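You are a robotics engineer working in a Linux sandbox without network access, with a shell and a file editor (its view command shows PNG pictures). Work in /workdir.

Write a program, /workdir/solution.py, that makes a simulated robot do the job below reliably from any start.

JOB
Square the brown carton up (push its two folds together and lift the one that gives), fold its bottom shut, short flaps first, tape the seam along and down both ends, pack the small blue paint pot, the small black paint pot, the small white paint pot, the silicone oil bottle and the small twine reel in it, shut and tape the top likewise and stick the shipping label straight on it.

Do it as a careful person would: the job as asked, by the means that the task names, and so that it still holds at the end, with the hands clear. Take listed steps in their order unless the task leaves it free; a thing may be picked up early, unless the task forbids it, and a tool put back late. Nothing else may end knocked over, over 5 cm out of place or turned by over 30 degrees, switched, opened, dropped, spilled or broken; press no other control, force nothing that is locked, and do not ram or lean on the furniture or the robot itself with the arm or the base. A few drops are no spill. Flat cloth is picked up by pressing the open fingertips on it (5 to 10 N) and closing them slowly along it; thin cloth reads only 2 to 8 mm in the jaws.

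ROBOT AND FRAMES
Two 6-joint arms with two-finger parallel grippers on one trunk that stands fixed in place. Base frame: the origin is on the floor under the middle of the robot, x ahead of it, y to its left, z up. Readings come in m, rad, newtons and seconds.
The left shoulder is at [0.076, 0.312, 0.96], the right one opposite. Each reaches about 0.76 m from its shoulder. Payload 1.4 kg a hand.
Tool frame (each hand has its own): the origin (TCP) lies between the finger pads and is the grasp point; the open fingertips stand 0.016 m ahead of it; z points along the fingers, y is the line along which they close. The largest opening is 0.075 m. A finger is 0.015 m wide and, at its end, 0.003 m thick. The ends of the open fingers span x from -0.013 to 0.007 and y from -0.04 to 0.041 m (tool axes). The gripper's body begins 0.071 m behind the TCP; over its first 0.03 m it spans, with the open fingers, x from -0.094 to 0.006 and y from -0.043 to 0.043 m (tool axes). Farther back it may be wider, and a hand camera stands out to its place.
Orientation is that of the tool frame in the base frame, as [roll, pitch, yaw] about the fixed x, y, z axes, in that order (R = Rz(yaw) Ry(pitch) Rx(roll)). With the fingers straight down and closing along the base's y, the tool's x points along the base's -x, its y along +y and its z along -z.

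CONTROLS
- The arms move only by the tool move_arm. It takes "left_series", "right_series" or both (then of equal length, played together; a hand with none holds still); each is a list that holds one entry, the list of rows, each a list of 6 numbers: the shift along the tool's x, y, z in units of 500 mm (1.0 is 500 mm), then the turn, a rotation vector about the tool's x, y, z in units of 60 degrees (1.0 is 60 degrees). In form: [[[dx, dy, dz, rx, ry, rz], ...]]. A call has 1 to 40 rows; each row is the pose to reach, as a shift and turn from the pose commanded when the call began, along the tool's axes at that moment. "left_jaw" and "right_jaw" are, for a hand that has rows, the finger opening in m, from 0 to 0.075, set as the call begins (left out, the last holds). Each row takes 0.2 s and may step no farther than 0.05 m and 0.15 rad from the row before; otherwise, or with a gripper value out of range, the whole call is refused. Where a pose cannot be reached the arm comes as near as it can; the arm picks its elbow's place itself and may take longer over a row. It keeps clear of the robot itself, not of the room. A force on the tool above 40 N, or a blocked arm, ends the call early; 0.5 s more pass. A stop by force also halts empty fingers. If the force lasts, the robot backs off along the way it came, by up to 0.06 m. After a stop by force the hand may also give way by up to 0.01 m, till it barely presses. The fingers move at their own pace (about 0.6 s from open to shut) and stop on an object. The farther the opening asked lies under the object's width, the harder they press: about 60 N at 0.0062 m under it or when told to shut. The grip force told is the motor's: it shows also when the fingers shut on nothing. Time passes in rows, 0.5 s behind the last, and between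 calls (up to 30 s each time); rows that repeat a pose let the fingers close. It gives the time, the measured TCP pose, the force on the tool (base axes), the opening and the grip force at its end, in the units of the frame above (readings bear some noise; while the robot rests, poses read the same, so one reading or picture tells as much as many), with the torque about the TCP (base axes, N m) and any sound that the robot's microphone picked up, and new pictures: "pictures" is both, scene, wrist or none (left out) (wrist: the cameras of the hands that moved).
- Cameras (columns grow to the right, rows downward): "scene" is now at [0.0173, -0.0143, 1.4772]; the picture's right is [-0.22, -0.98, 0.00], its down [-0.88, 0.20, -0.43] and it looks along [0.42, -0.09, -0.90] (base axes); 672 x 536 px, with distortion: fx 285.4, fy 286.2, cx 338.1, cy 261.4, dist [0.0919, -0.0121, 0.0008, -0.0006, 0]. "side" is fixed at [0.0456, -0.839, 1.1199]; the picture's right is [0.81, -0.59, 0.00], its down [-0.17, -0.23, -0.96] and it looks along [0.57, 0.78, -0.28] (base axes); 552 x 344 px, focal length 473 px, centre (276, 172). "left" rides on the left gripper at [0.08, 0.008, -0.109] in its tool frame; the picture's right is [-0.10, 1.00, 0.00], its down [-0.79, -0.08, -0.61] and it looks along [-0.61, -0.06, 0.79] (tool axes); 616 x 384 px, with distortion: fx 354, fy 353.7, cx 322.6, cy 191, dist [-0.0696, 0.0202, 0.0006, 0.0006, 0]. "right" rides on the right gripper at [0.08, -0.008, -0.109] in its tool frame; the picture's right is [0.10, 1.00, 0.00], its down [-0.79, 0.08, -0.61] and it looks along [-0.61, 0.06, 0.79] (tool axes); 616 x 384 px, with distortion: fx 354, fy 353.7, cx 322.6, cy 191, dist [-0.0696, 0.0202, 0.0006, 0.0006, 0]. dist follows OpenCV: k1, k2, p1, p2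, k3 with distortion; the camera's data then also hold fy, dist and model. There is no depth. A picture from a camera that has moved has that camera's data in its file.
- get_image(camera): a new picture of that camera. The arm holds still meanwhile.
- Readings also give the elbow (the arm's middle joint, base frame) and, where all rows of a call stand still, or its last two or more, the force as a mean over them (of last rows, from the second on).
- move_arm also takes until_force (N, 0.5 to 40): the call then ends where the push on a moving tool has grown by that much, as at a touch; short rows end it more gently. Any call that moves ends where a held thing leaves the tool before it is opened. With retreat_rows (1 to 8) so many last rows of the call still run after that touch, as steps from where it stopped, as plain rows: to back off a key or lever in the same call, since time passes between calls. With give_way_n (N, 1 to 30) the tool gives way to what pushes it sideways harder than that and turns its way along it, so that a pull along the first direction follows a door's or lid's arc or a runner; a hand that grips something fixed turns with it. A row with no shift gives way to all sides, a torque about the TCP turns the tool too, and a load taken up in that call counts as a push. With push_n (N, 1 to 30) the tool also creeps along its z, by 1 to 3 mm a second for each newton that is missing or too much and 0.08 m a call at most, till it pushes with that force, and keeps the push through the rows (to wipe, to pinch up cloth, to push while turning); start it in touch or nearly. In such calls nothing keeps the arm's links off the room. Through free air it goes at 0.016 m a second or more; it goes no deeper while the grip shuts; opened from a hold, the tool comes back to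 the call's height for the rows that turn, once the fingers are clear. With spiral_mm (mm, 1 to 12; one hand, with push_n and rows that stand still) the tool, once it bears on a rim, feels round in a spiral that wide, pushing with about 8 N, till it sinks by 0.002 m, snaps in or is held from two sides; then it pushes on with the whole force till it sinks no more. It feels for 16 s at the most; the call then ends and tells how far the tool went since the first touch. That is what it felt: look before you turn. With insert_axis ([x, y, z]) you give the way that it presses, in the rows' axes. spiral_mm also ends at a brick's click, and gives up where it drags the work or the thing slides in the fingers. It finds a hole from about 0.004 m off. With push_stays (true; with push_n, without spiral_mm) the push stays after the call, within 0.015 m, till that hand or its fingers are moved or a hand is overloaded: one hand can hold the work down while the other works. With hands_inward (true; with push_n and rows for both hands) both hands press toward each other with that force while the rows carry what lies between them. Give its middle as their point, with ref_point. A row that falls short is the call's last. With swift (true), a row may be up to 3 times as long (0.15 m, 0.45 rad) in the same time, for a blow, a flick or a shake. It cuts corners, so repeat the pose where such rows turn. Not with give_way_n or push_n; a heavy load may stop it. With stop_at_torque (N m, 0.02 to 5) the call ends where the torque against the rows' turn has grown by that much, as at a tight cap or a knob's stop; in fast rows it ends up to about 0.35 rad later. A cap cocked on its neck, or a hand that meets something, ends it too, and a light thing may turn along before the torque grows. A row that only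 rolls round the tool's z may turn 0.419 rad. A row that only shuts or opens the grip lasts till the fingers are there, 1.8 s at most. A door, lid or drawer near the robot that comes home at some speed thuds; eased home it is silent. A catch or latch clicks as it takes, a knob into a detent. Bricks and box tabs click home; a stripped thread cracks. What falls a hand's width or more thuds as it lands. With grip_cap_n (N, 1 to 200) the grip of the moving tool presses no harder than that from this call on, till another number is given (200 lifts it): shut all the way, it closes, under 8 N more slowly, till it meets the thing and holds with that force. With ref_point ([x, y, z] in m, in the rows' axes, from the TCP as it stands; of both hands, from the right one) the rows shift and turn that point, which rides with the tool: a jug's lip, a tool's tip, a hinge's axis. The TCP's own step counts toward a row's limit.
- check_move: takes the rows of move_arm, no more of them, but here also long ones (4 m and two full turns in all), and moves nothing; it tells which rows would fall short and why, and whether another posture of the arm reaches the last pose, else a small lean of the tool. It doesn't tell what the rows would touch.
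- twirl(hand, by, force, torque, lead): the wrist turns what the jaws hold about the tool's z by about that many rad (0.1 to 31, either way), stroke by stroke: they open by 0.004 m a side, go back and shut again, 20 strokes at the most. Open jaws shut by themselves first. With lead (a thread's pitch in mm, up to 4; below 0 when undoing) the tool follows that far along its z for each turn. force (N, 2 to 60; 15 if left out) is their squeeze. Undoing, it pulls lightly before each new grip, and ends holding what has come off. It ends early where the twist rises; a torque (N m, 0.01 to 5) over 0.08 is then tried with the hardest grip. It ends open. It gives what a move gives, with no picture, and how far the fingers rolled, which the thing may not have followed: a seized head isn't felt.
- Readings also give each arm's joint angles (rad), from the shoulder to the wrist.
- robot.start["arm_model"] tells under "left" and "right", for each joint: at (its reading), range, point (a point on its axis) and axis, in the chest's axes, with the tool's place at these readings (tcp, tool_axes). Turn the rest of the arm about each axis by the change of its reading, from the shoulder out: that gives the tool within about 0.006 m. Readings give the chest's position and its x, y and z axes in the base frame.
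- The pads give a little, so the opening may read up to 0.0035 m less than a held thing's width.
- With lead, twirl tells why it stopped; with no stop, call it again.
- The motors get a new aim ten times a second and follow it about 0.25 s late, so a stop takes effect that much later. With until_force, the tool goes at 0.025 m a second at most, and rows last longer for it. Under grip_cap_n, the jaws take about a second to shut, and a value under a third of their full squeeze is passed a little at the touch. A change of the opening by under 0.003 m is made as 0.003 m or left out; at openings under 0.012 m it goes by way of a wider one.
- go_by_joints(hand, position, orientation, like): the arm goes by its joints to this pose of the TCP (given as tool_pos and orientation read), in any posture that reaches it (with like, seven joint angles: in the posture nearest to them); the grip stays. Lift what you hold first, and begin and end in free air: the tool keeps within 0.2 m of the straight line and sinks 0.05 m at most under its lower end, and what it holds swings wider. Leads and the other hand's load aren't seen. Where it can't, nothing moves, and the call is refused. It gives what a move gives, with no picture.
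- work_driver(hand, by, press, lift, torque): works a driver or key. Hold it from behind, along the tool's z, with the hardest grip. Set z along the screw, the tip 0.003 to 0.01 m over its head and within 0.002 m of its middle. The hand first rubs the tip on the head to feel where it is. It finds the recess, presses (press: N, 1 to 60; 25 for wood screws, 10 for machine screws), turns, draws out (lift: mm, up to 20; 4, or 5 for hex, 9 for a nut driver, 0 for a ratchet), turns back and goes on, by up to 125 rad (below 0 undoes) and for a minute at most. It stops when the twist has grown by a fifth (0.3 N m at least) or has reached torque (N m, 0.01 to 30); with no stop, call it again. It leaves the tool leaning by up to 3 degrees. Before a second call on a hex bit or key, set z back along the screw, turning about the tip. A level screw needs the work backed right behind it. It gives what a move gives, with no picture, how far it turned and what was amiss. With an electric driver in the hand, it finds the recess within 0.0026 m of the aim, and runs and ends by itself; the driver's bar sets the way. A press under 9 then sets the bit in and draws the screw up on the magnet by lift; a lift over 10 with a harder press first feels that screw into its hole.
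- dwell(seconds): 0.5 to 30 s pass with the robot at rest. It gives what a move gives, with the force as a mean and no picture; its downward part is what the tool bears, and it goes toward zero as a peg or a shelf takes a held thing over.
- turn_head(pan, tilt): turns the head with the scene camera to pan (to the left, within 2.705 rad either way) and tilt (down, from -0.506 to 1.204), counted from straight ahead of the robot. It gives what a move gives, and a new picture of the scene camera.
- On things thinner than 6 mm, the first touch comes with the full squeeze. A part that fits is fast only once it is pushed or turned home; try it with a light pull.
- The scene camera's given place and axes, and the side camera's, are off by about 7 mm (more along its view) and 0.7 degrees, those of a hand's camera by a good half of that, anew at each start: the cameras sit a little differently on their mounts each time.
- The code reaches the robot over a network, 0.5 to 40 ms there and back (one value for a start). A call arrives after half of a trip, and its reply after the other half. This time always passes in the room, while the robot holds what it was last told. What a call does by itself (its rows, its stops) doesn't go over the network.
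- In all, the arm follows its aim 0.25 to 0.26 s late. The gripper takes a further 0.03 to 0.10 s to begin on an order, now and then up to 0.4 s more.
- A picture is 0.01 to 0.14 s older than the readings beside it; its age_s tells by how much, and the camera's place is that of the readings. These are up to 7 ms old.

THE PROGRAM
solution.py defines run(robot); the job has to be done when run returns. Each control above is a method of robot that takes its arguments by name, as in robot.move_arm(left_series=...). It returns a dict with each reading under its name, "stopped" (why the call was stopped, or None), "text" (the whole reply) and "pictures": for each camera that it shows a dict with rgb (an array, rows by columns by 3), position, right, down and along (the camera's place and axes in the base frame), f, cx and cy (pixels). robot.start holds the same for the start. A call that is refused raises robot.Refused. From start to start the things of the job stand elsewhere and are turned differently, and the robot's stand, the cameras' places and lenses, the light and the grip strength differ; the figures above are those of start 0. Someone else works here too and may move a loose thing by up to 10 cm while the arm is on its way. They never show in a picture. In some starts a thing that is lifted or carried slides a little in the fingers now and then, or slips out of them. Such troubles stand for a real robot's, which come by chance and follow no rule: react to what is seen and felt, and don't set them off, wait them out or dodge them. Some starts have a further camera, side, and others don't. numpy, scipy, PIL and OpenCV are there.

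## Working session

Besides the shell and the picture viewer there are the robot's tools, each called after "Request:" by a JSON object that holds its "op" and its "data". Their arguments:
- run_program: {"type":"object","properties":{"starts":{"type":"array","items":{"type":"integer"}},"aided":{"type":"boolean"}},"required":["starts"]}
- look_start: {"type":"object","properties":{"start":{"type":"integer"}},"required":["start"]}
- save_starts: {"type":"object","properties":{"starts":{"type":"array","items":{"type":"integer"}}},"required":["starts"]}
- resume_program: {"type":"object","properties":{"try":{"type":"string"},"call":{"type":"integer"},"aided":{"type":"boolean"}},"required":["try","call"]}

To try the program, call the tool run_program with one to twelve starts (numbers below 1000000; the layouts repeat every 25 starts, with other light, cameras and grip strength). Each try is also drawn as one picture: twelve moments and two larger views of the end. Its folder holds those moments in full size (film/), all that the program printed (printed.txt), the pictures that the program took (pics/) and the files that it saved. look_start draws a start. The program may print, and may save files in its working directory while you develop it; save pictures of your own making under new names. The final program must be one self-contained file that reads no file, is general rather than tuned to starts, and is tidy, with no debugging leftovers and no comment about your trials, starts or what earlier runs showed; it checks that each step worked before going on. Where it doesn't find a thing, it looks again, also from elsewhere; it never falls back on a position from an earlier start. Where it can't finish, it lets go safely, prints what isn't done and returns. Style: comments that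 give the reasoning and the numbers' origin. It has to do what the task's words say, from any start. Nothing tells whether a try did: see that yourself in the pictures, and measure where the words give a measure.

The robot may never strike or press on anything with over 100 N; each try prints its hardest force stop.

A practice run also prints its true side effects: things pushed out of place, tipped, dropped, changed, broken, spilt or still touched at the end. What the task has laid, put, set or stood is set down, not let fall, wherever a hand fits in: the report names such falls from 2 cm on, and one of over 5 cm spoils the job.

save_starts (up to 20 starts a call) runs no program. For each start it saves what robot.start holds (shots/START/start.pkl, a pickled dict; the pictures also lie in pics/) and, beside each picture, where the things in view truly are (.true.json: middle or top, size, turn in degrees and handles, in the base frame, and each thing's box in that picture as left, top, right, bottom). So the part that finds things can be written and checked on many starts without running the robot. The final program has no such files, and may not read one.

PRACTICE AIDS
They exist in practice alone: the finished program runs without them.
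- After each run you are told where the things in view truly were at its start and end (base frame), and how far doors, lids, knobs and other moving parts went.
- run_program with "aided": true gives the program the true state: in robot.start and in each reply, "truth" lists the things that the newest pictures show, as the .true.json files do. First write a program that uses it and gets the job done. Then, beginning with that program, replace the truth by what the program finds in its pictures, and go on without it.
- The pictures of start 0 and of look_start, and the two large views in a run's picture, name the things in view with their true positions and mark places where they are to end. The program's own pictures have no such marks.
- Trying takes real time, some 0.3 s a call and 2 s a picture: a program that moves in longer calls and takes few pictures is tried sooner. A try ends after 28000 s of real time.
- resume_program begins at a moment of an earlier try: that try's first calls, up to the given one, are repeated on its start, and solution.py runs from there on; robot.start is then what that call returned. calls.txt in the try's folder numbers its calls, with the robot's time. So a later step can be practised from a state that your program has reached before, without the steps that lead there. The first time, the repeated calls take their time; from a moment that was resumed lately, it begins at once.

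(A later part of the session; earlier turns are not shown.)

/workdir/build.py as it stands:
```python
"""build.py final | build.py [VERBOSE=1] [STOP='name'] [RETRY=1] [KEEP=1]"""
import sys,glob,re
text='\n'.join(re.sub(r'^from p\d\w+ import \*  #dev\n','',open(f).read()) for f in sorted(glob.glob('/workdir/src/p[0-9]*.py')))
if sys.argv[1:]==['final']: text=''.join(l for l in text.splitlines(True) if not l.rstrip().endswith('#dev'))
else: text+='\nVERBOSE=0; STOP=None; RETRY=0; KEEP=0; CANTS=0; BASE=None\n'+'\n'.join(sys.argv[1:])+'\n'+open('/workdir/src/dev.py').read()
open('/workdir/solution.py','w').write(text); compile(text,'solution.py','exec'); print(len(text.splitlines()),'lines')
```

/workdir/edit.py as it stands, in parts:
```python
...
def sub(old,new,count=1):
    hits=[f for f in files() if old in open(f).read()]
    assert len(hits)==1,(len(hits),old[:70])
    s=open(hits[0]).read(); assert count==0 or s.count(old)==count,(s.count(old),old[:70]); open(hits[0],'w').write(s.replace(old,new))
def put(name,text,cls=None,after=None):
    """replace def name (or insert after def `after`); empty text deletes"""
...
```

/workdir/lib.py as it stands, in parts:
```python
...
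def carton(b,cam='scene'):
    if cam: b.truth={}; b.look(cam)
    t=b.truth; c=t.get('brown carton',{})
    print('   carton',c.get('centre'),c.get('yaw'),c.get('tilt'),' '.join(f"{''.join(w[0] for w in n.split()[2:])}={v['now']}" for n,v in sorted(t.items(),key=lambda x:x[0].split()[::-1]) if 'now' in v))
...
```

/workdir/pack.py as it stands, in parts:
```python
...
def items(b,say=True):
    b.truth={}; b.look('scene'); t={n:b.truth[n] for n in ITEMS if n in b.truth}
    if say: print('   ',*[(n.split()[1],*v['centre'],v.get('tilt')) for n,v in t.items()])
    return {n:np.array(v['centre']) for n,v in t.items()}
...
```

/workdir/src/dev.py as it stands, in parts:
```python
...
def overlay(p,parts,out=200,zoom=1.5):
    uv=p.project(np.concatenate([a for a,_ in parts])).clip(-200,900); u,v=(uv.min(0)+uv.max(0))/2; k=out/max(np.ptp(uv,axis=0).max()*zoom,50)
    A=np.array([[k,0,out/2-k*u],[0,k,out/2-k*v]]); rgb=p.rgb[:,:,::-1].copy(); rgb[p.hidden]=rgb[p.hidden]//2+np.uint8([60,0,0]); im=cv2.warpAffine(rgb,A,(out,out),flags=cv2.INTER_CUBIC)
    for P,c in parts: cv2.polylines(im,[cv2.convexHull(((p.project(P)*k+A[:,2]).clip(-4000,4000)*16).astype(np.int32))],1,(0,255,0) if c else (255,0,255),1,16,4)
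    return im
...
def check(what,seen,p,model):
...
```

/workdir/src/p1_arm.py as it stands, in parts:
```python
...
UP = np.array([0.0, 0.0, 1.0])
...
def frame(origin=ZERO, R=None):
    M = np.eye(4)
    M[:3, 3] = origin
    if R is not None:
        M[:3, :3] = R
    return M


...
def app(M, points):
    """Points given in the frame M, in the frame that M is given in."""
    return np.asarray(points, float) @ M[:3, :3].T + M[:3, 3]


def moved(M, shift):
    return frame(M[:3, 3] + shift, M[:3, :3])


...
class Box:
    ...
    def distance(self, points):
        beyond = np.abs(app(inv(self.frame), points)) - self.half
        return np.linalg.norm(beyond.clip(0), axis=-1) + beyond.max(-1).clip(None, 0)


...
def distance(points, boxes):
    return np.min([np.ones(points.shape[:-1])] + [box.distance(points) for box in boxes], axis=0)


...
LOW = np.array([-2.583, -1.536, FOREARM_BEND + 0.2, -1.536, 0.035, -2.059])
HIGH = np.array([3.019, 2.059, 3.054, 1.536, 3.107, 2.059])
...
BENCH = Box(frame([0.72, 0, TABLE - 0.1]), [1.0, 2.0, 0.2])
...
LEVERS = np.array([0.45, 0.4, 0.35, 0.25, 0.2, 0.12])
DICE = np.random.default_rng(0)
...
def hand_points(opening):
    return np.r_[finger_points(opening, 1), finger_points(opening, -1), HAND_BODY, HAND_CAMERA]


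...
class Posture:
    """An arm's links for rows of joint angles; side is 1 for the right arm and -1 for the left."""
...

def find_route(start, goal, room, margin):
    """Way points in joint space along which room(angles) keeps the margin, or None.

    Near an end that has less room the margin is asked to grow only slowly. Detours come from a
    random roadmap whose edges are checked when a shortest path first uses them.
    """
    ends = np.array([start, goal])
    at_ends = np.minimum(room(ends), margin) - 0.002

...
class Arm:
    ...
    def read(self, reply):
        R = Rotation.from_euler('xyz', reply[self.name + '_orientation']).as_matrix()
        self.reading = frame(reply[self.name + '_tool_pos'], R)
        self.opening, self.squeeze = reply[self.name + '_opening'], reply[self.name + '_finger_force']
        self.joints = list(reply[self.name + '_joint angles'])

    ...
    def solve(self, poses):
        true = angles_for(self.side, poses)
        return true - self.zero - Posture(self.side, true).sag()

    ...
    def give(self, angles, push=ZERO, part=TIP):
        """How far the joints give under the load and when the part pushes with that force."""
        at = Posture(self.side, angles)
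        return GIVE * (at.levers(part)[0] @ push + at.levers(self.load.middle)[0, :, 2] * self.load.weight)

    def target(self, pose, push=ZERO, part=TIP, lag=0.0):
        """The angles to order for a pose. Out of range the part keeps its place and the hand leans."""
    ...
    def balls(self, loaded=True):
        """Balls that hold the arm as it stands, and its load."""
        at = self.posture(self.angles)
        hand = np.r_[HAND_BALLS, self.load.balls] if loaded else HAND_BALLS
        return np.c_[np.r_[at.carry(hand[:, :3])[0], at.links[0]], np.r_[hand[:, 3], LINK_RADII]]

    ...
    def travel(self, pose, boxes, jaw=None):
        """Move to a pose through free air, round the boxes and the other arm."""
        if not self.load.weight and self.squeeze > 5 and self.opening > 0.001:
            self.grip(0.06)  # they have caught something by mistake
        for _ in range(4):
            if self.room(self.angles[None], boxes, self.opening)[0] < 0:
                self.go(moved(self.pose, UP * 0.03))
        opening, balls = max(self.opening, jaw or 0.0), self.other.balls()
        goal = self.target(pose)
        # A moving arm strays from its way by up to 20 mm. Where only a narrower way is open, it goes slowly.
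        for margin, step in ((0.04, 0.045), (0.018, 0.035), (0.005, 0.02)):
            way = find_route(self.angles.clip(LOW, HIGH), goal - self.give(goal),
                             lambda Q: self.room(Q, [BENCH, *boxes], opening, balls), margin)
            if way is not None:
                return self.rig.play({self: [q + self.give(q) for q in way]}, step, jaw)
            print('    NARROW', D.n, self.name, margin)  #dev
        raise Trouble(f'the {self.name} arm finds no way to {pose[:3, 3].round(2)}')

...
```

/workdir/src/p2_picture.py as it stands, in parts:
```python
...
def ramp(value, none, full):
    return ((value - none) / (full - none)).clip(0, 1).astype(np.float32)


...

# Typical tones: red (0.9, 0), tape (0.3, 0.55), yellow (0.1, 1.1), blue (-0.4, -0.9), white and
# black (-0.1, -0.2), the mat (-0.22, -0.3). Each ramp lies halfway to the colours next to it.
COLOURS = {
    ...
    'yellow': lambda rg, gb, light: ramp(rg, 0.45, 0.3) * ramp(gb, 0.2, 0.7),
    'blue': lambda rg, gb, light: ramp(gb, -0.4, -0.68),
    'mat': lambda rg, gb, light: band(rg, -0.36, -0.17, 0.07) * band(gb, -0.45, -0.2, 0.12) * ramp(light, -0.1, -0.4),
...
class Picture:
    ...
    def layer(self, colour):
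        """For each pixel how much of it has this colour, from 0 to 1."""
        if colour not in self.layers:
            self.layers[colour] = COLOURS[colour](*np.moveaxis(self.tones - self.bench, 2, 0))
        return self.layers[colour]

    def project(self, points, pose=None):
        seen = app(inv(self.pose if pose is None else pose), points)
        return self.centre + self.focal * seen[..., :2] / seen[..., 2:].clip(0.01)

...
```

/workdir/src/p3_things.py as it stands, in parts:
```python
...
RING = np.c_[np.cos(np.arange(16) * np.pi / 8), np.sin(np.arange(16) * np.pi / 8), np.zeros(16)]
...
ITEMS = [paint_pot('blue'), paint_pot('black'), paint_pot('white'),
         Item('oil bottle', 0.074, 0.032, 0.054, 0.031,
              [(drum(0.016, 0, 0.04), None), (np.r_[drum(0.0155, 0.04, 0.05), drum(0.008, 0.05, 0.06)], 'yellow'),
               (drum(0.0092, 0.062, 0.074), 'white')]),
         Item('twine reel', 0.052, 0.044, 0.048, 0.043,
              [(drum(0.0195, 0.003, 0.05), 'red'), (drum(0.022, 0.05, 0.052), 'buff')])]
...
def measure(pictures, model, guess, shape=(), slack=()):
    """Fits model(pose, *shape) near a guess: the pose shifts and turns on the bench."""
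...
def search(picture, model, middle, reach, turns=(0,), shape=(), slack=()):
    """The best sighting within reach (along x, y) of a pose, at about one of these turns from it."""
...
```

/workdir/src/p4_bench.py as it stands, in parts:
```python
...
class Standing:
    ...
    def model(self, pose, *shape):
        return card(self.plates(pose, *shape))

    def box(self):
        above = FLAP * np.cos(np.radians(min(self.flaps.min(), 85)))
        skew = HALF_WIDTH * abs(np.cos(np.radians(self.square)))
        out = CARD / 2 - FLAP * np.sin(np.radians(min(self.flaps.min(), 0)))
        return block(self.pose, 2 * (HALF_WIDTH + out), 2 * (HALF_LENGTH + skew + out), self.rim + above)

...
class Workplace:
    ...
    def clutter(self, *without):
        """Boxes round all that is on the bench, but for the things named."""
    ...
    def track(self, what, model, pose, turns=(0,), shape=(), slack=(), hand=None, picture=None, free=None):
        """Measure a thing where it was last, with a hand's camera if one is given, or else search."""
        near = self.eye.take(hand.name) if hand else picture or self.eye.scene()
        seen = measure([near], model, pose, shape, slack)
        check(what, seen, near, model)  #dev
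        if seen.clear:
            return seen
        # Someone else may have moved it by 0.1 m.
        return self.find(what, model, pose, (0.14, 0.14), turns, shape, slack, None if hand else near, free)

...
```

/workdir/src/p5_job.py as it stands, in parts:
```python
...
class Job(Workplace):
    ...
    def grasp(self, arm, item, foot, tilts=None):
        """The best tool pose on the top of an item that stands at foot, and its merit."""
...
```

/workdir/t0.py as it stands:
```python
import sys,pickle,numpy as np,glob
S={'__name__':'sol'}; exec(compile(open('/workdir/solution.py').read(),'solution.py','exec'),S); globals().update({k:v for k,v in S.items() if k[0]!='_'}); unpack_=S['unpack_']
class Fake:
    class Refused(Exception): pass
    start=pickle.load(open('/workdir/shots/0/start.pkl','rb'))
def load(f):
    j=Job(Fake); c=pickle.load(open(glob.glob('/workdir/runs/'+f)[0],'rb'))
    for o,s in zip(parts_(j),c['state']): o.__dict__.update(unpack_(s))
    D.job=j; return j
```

View /workdir/v/m.png

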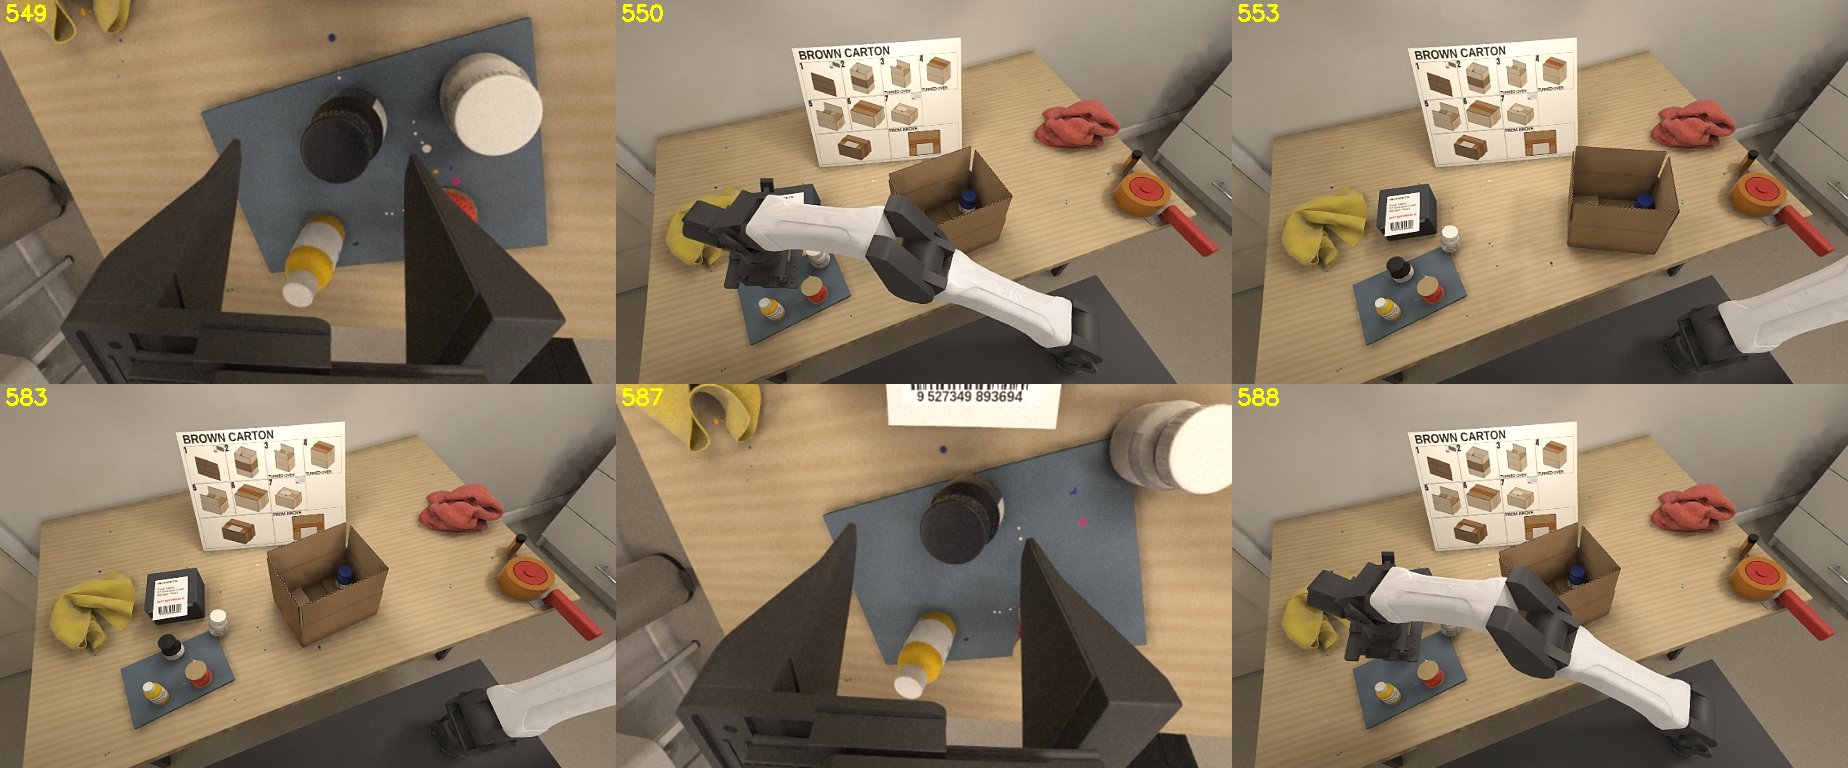

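```bash
cd /workdir && cat > /tmp/k2.py <<'E'
exec(open('t0.py').read())
import re
fs=[f for f in sorted(glob.glob('runs/13[0-6]_*/see*.pkl'))+sorted(glob.glob('runs/12[0-9]_*/see*.pkl'))]
ims=[]
for f in fs:
    d,what,M,shape,t=pickle.load(open(f,'rb'))
    it=[i for i in ITEMS if i.name==what]
    if not it or d['shape'][0]!=384: continue
    p=object.__new__(Picture); p.__dict__=d
    top=app(M,np.r_[RING*0.008,RING*0.012]+UP*it[0].height); px=p.project(top).round().astype(int).clip(0,[615,383])
    print(f[5:],what,(p.tones[px[:,1],px[:,0]].mean(0)-p.bench).round(2),'bench',p.bench.round(2),'hid',p.hidden[px[:,1],px[:,0]].mean().round(2))
    col=it[0].model(M)[1][1]
    if len(ims)<12:
        a=overlay(p,it[0].model(M),150,2); rgb=p.rgb; p.rgb=np.dstack([(p.layer(col)*255).astype(np.uint8)]*3); ims.append(np.vstack([a,overlay(p,it[0].model(M),150,2)]))
cv2.imwrite('v/m.png',np.hstack(ims))
E
python /tmp/k2.py
```

```text
136_start106/see0615_140.pkl black paint pot [-0.11 -0.22 -0.56] bench [0.02 0.19 5.35] hid 0.0
136_start112/see0496_098.pkl blue paint pot [-0.36 -0.58 -1.05] bench [0.1  0.22 5.17] hid 0.0
136_start113/see0549_110.pkl black paint pot [-0.15 -0.28 -1.12] bench [0.18 0.28 5.14] hid 0.06
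136_start113/see0587_128.pkl black paint pot [-0.15 -0.28 -0.93] bench [0.18 0.28 5.14] hid 0.0
136_start113/see0615_141.pkl black paint pot [-0.08 -0.24 -1.5 ] bench [0.17 0.28 5.09] hid 0.0
136_start114/see0610_126.pkl oil bottle [-0.02 -0.04 -0.56] bench [0.12 0.24 5.28] hid 0.0
136_start114/see0675_137.pkl twine reel [ 0.03  0.09 -0.47] bench [0.15 0.25 5.06] hid 0.0
120_start26/see0670_127.pkl oil bottle [-0.01 -0.03 -0.33] bench [0.15 0.27 5.09] hid 0.0
120_start27/see0533_104.pkl blue paint pot [-0.15 -0.45 -0.31] bench [0.12 0.21 5.22] hid 0.0
120_start34/see0639_133.pkl blue paint pot [-0.15 -0.44 -0.19] bench [0.13 0.26 5.16] hid 0.0
123_start27/see0510_104.pkl blue paint pot [-0.15 -0.46 -0.28] bench [0.12 0.21 5.19] hid 0.0
123_start84/see0544_104.pkl blue paint pot [-0.16 -0.46 -0.34] bench [0.08 0.19 5.18] hid 0.0
```

View /workdir/v/m.png

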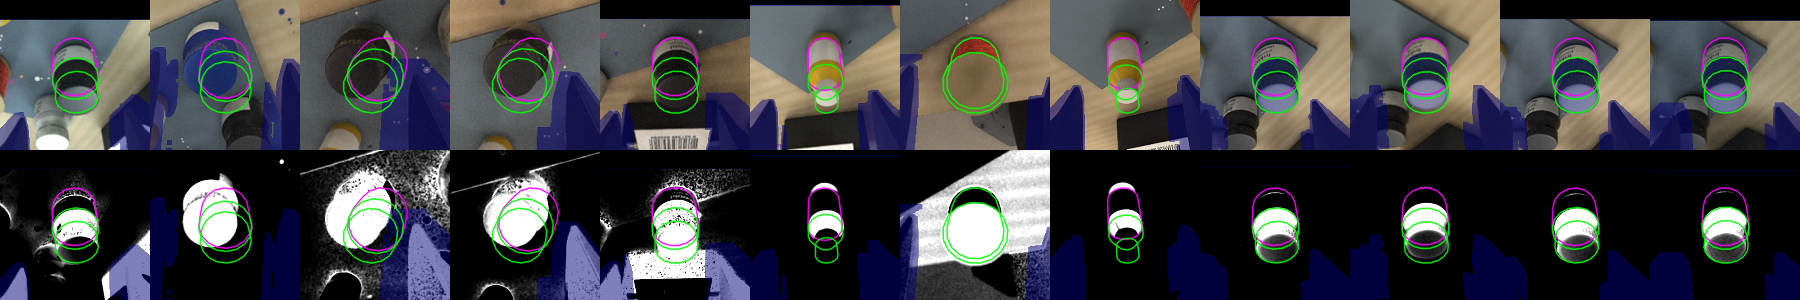

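```bash
cd /workdir && cat > /tmp/e.py <<'E'
from edit import *
sub('''        seen = measure([near], model, pose, shape, slack)
        check(what, seen, near, model)  #dev
''','''        seen = measure([near], model, pose, shape, slack)
        if hand and not seen.clear:
            # At the end of its reach a hand lies up to 20 mm from where it is thought to be.
            seen = search(near, model, pose, (0.03, 0.03), (0,), shape, slack)
        check(what, seen, near, model)  #dev
''')
sub("""    'blue': lambda rg, gb, light: ramp(gb, -0.4, -0.68),""",
"""    'blue': lambda rg, gb, light: np.maximum(ramp(gb, -0.4, -0.68), ramp(gb - rg, -0.18, -0.28) * ramp(gb, -0.3, -0.4)),""")
sub("# Typical tones: red (0.9, 0), tape (0.3, 0.55), yellow (0.1, 1.1), blue (-0.4, -0.9), white and\n# black (-0.1, -0.2), the mat (-0.22, -0.3). Each ramp lies halfway to the colours next to it.",
"# Typical tones: red (0.9, 0), tape (0.3, 0.55), yellow (0.1, 1.1), blue (-0.4, -0.9) or under glare\n# (-0.15, -0.45), white and black (-0.1, -0.2), the mat (-0.22, -0.3). Each ramp lies halfway to the\n# colours next to it.")
put('find_route','''def find_route(start, goal, above, room, margin):
    """Way points in joint space along which room(angles) keeps the margin, or None.

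    From an end that has less room the way has to draw clear steadily; the postures above the ends
    help with that. Detours come from a random roadmap whose edges are checked when a shortest path
    first uses them.
    """
    ends = np.array([start, goal])
    at_ends = np.minimum(room(ends), margin) - 0.002

    def free(Q):
        return room(Q) >= np.minimum(margin, (at_ends + (0.1 + 4 * margin) * cdist(Q * LEVERS, ends * LEVERS)).min(1))

    def open_between(a, b):
        return free(np.linspace(a, b, 2 + int(np.linalg.norm((a - b) * LEVERS) / 0.012))).all()

    if open_between(start, goal):
        return [goal]
    for spread in (0.08, 0.14, 0.2):
        Q = start + DICE.uniform(-0.2, 1.2, (300, 1)).clip(0, 1) * (goal - start)
        Q += DICE.normal(size=Q.shape) * DICE.uniform(0.2, 1, (300, 1)) * spread / LEVERS.clip(0.3)
        Q = np.r_[above, Q].clip(LOW + 0.08, HIGH - 0.08)
        Q = np.r_[ends, Q[free(Q)][:120]]
        lengths, checked = cdist(Q * LEVERS, Q * LEVERS) ** 1.3, set()
        for _ in range(400):
            cost, onward = dijkstra(lengths, indices=1, return_predecessors=True)
            if np.isinf(cost[0]):
                break
            way = [0]
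            while way[-1] != 1:
                way.append(onward[way[-1]])
            for i, j in zip(way, way[1:]):
                if (i, j) not in checked and not open_between(Q[i], Q[j]):
                    lengths[i, j] = lengths[j, i] = 0
                    break
                checked.add((i, j))
            else:
                return list(Q[way[1:]])
    return None
''')
sub('''        goal = self.target(pose)
''','''        goal = self.target(pose)
        above = self.solve([moved(end, UP * z) for end in (self.pose, pose) for z in (0.04, 0.08)])
''')
sub("goal - self.give(goal),\n","goal - self.give(goal), above,\n")
E
PYTHONPATH=. python /tmp/e.py && python build.py VERBOSE=1 RETRY=1; cat > /tmp/k2.py <<'E'
exec(open('t0.py').read())
fs=[f for f in sorted(glob.glob('runs/13[0-6]_*/see*.pkl'))+sorted(glob.glob('runs/12[0-9]_*/see*.pkl'))]
for f in fs:
    d,what,M,shape,t=pickle.load(open(f,'rb'))
    it=[i for i in ITEMS if i.name==what]
    if not it or d['shape'][0]!=384: continue
    p=object.__new__(Picture); p.__dict__=d
    s=search(p,it[0].model,M,(0.03,0.03)); print(f[5:],what,((s.pose-M)[:2,3]*1000).round(),round(s.share,2),round(s.score,2),s.sure)
E
python /tmp/k2.py; cat > /tmp/k1.py <<'E'
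exec(open('t0.py').read())
import time
for ck,it in (('136_start116/ck0609.pkl',1),('136_start113/ck0544.pkl',1)):
  j=load(ck); arm=j.right; item=ITEMS[it]
  g,m=j.grasp(arm,item,j.items[item]); pose=moved(g@frame([0.02,0,0]),UP*0.05)
  goal=arm.target(pose); balls=j.left.balls(); boxes=j.clutter(); above=arm.solve([moved(end, UP * z) for end in (arm.pose, pose) for z in (0.04, 0.08)])
  room=lambda Q: arm.room(Q,[BENCH,*boxes],0.07,balls)
  print(room(np.array([arm.angles,goal])))
  for k in range(6):
    t=time.time(); way=find_route(arm.angles,goal,above,room,0.04); t=time.time()-t
    if way is None: print(None,t); continue
    Q=np.concatenate([np.linspace(a,b,40) for a,b in zip([arm.angles]+way,way)]); P=Posture(1,Q+arm.zero)
    rc=np.array([j.carton.box().distance(app(T,hand_points(0.07))).min() for T in P.tools])
    print(len(way),f'{t:.2f}s len {np.linalg.norm(np.diff(P.tools[:,:3,3],axis=0),axis=1).sum():.2f} carton {rc.min():.3f} at',P.tools[rc.argmin(),:3,3],'last',(Posture(1,np.array(way[-4:])).tools[:,:3,3]*100).round().tolist())
E
python /tmp/k1.py
```

```text
2767 lines
136_start106/see0615_140.pkl black paint pot [0. 0.] 0.44 0.45 False
136_start112/see0496_098.pkl blue paint pot [17.  4.] 0.97 0.92 True
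136_start113/see0549_110.pkl black paint pot [13. 12.] 0.75 0.76 True
136_start113/see0587_128.pkl black paint pot [13.  5.] 0.88 0.86 True
136_start113/see0615_141.pkl black paint pot [24. -1.] 0.4 0.56 False
136_start114/see0610_126.pkl oil bottle [-7.  4.] 0.89 0.74 True
136_start114/see0675_137.pkl twine reel [0. 0.] 0.53 0.74 False
120_start26/see0670_127.pkl oil bottle [-11.   5.] 0.8 0.66 True
120_start27/see0533_104.pkl blue paint pot [ 0. -0.] 0.91 0.96 True
120_start34/see0639_133.pkl blue paint pot [-3.  4.] 0.94 0.95 True
123_start27/see0510_104.pkl blue paint pot [ 1. -0.] 0.94 0.95 True
123_start84/see0544_104.pkl blue paint pot [-1. -1.] 0.91 0.95 True
[0.138 0.032]
11 0.12s len 1.41 carton 0.042 at [ 0.566 -0.385  0.978] last [[56.0, -37.0, 98.0], [48.0, 11.0, 97.0], [46.0, 15.0, 91.0], [42.0, 16.0, 85.0]]
9 0.19s len 1.32 carton 0.042 at [ 0.562 -0.263  0.987] last [[47.0, -41.0, 100.0], [59.0, -13.0, 97.0], [49.0, 7.0, 90.0], [42.0, 16.0, 85.0]]
13 0.19s len 1.64 carton 0.071 at [0.547 0.024 0.916] last [[58.0, -10.0, 109.0], [54.0, 2.0, 88.0], [47.0, 13.0, 89.0], [42.0, 16.0, 85.0]]
12 0.16s len 1.39 carton 0.050 at [ 0.566 -0.341  0.995] last [[58.0, -8.0, 96.0], [52.0, 4.0, 89.0], [48.0, 9.0, 88.0], [42.0, 16.0, 85.0]]
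12 0.22s len 1.47 carton 0.044 at [ 0.557 -0.365  0.987] last [[55.0, -21.0, 102.0], [59.0, -2.0, 99.0], [46.0, 6.0, 88.0], [42.0, 16.0, 85.0]]
10 0.21s len 1.39 carton 0.045 at [ 0.591 -0.099  0.961] last [[58.0, -27.0, 98.0], [57.0, 0.0, 93.0], [49.0, 12.0, 87.0], [42.0, 16.0, 85.0]]
[0.137 0.032]
14 2.18s len 1.46 carton 0.052 at [ 0.571 -0.086  0.986] last [[47.0, -54.0, 100.0], [46.0, 11.0, 96.0], [44.0, 13.0, 86.0], [45.0, 14.0, 85.0]]
11 0.15s len 1.43 carton 0.051 at [ 0.585 -0.084  0.972] last [[48.0, -50.0, 96.0], [55.0, -40.0, 107.0], [56.0, -4.0, 94.0], [45.0, 14.0, 85.0]]
14 0.13s len 1.38 carton 0.054 at [ 0.557 -0.073  0.994] last [[56.0, -15.0, 101.0], [54.0, -4.0, 97.0], [50.0, 1.0, 90.0], [45.0, 14.0, 85.0]]
14 0.13s len 1.41 carton 0.046 at [ 0.569 -0.39   0.977] last [[58.0, -8.0, 95.0], [55.0, -2.0, 96.0], [45.0, 13.0, 88.0], [45.0, 14.0, 85.0]]
14 0.16s len 1.42 carton 0.053 at [ 0.587 -0.353  0.989] last [[56.0, -7.0, 99.0], [50.0, 1.0, 97.0], [46.0, 11.0, 88.0], [45.0, 14.0, 85.0]]
15 0.13s len 1.38 carton 0.044 at [ 0.563 -0.317  0.989] last [[54.0, 3.0, 93.0], [50.0, 10.0, 91.0], [46.0, 14.0, 86.0], [45.0, 14.0, 85.0]]
```

```bash
cd /workdir && python build.py final >/dev/null && (python -m pyflakes solution.py 2>&1 | head); python build.py VERBOSE=1 RETRY=1; cp -r src /tmp/src_ctx22a
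```

```text
python3.13: No module named pyflakes
2767 lines
```

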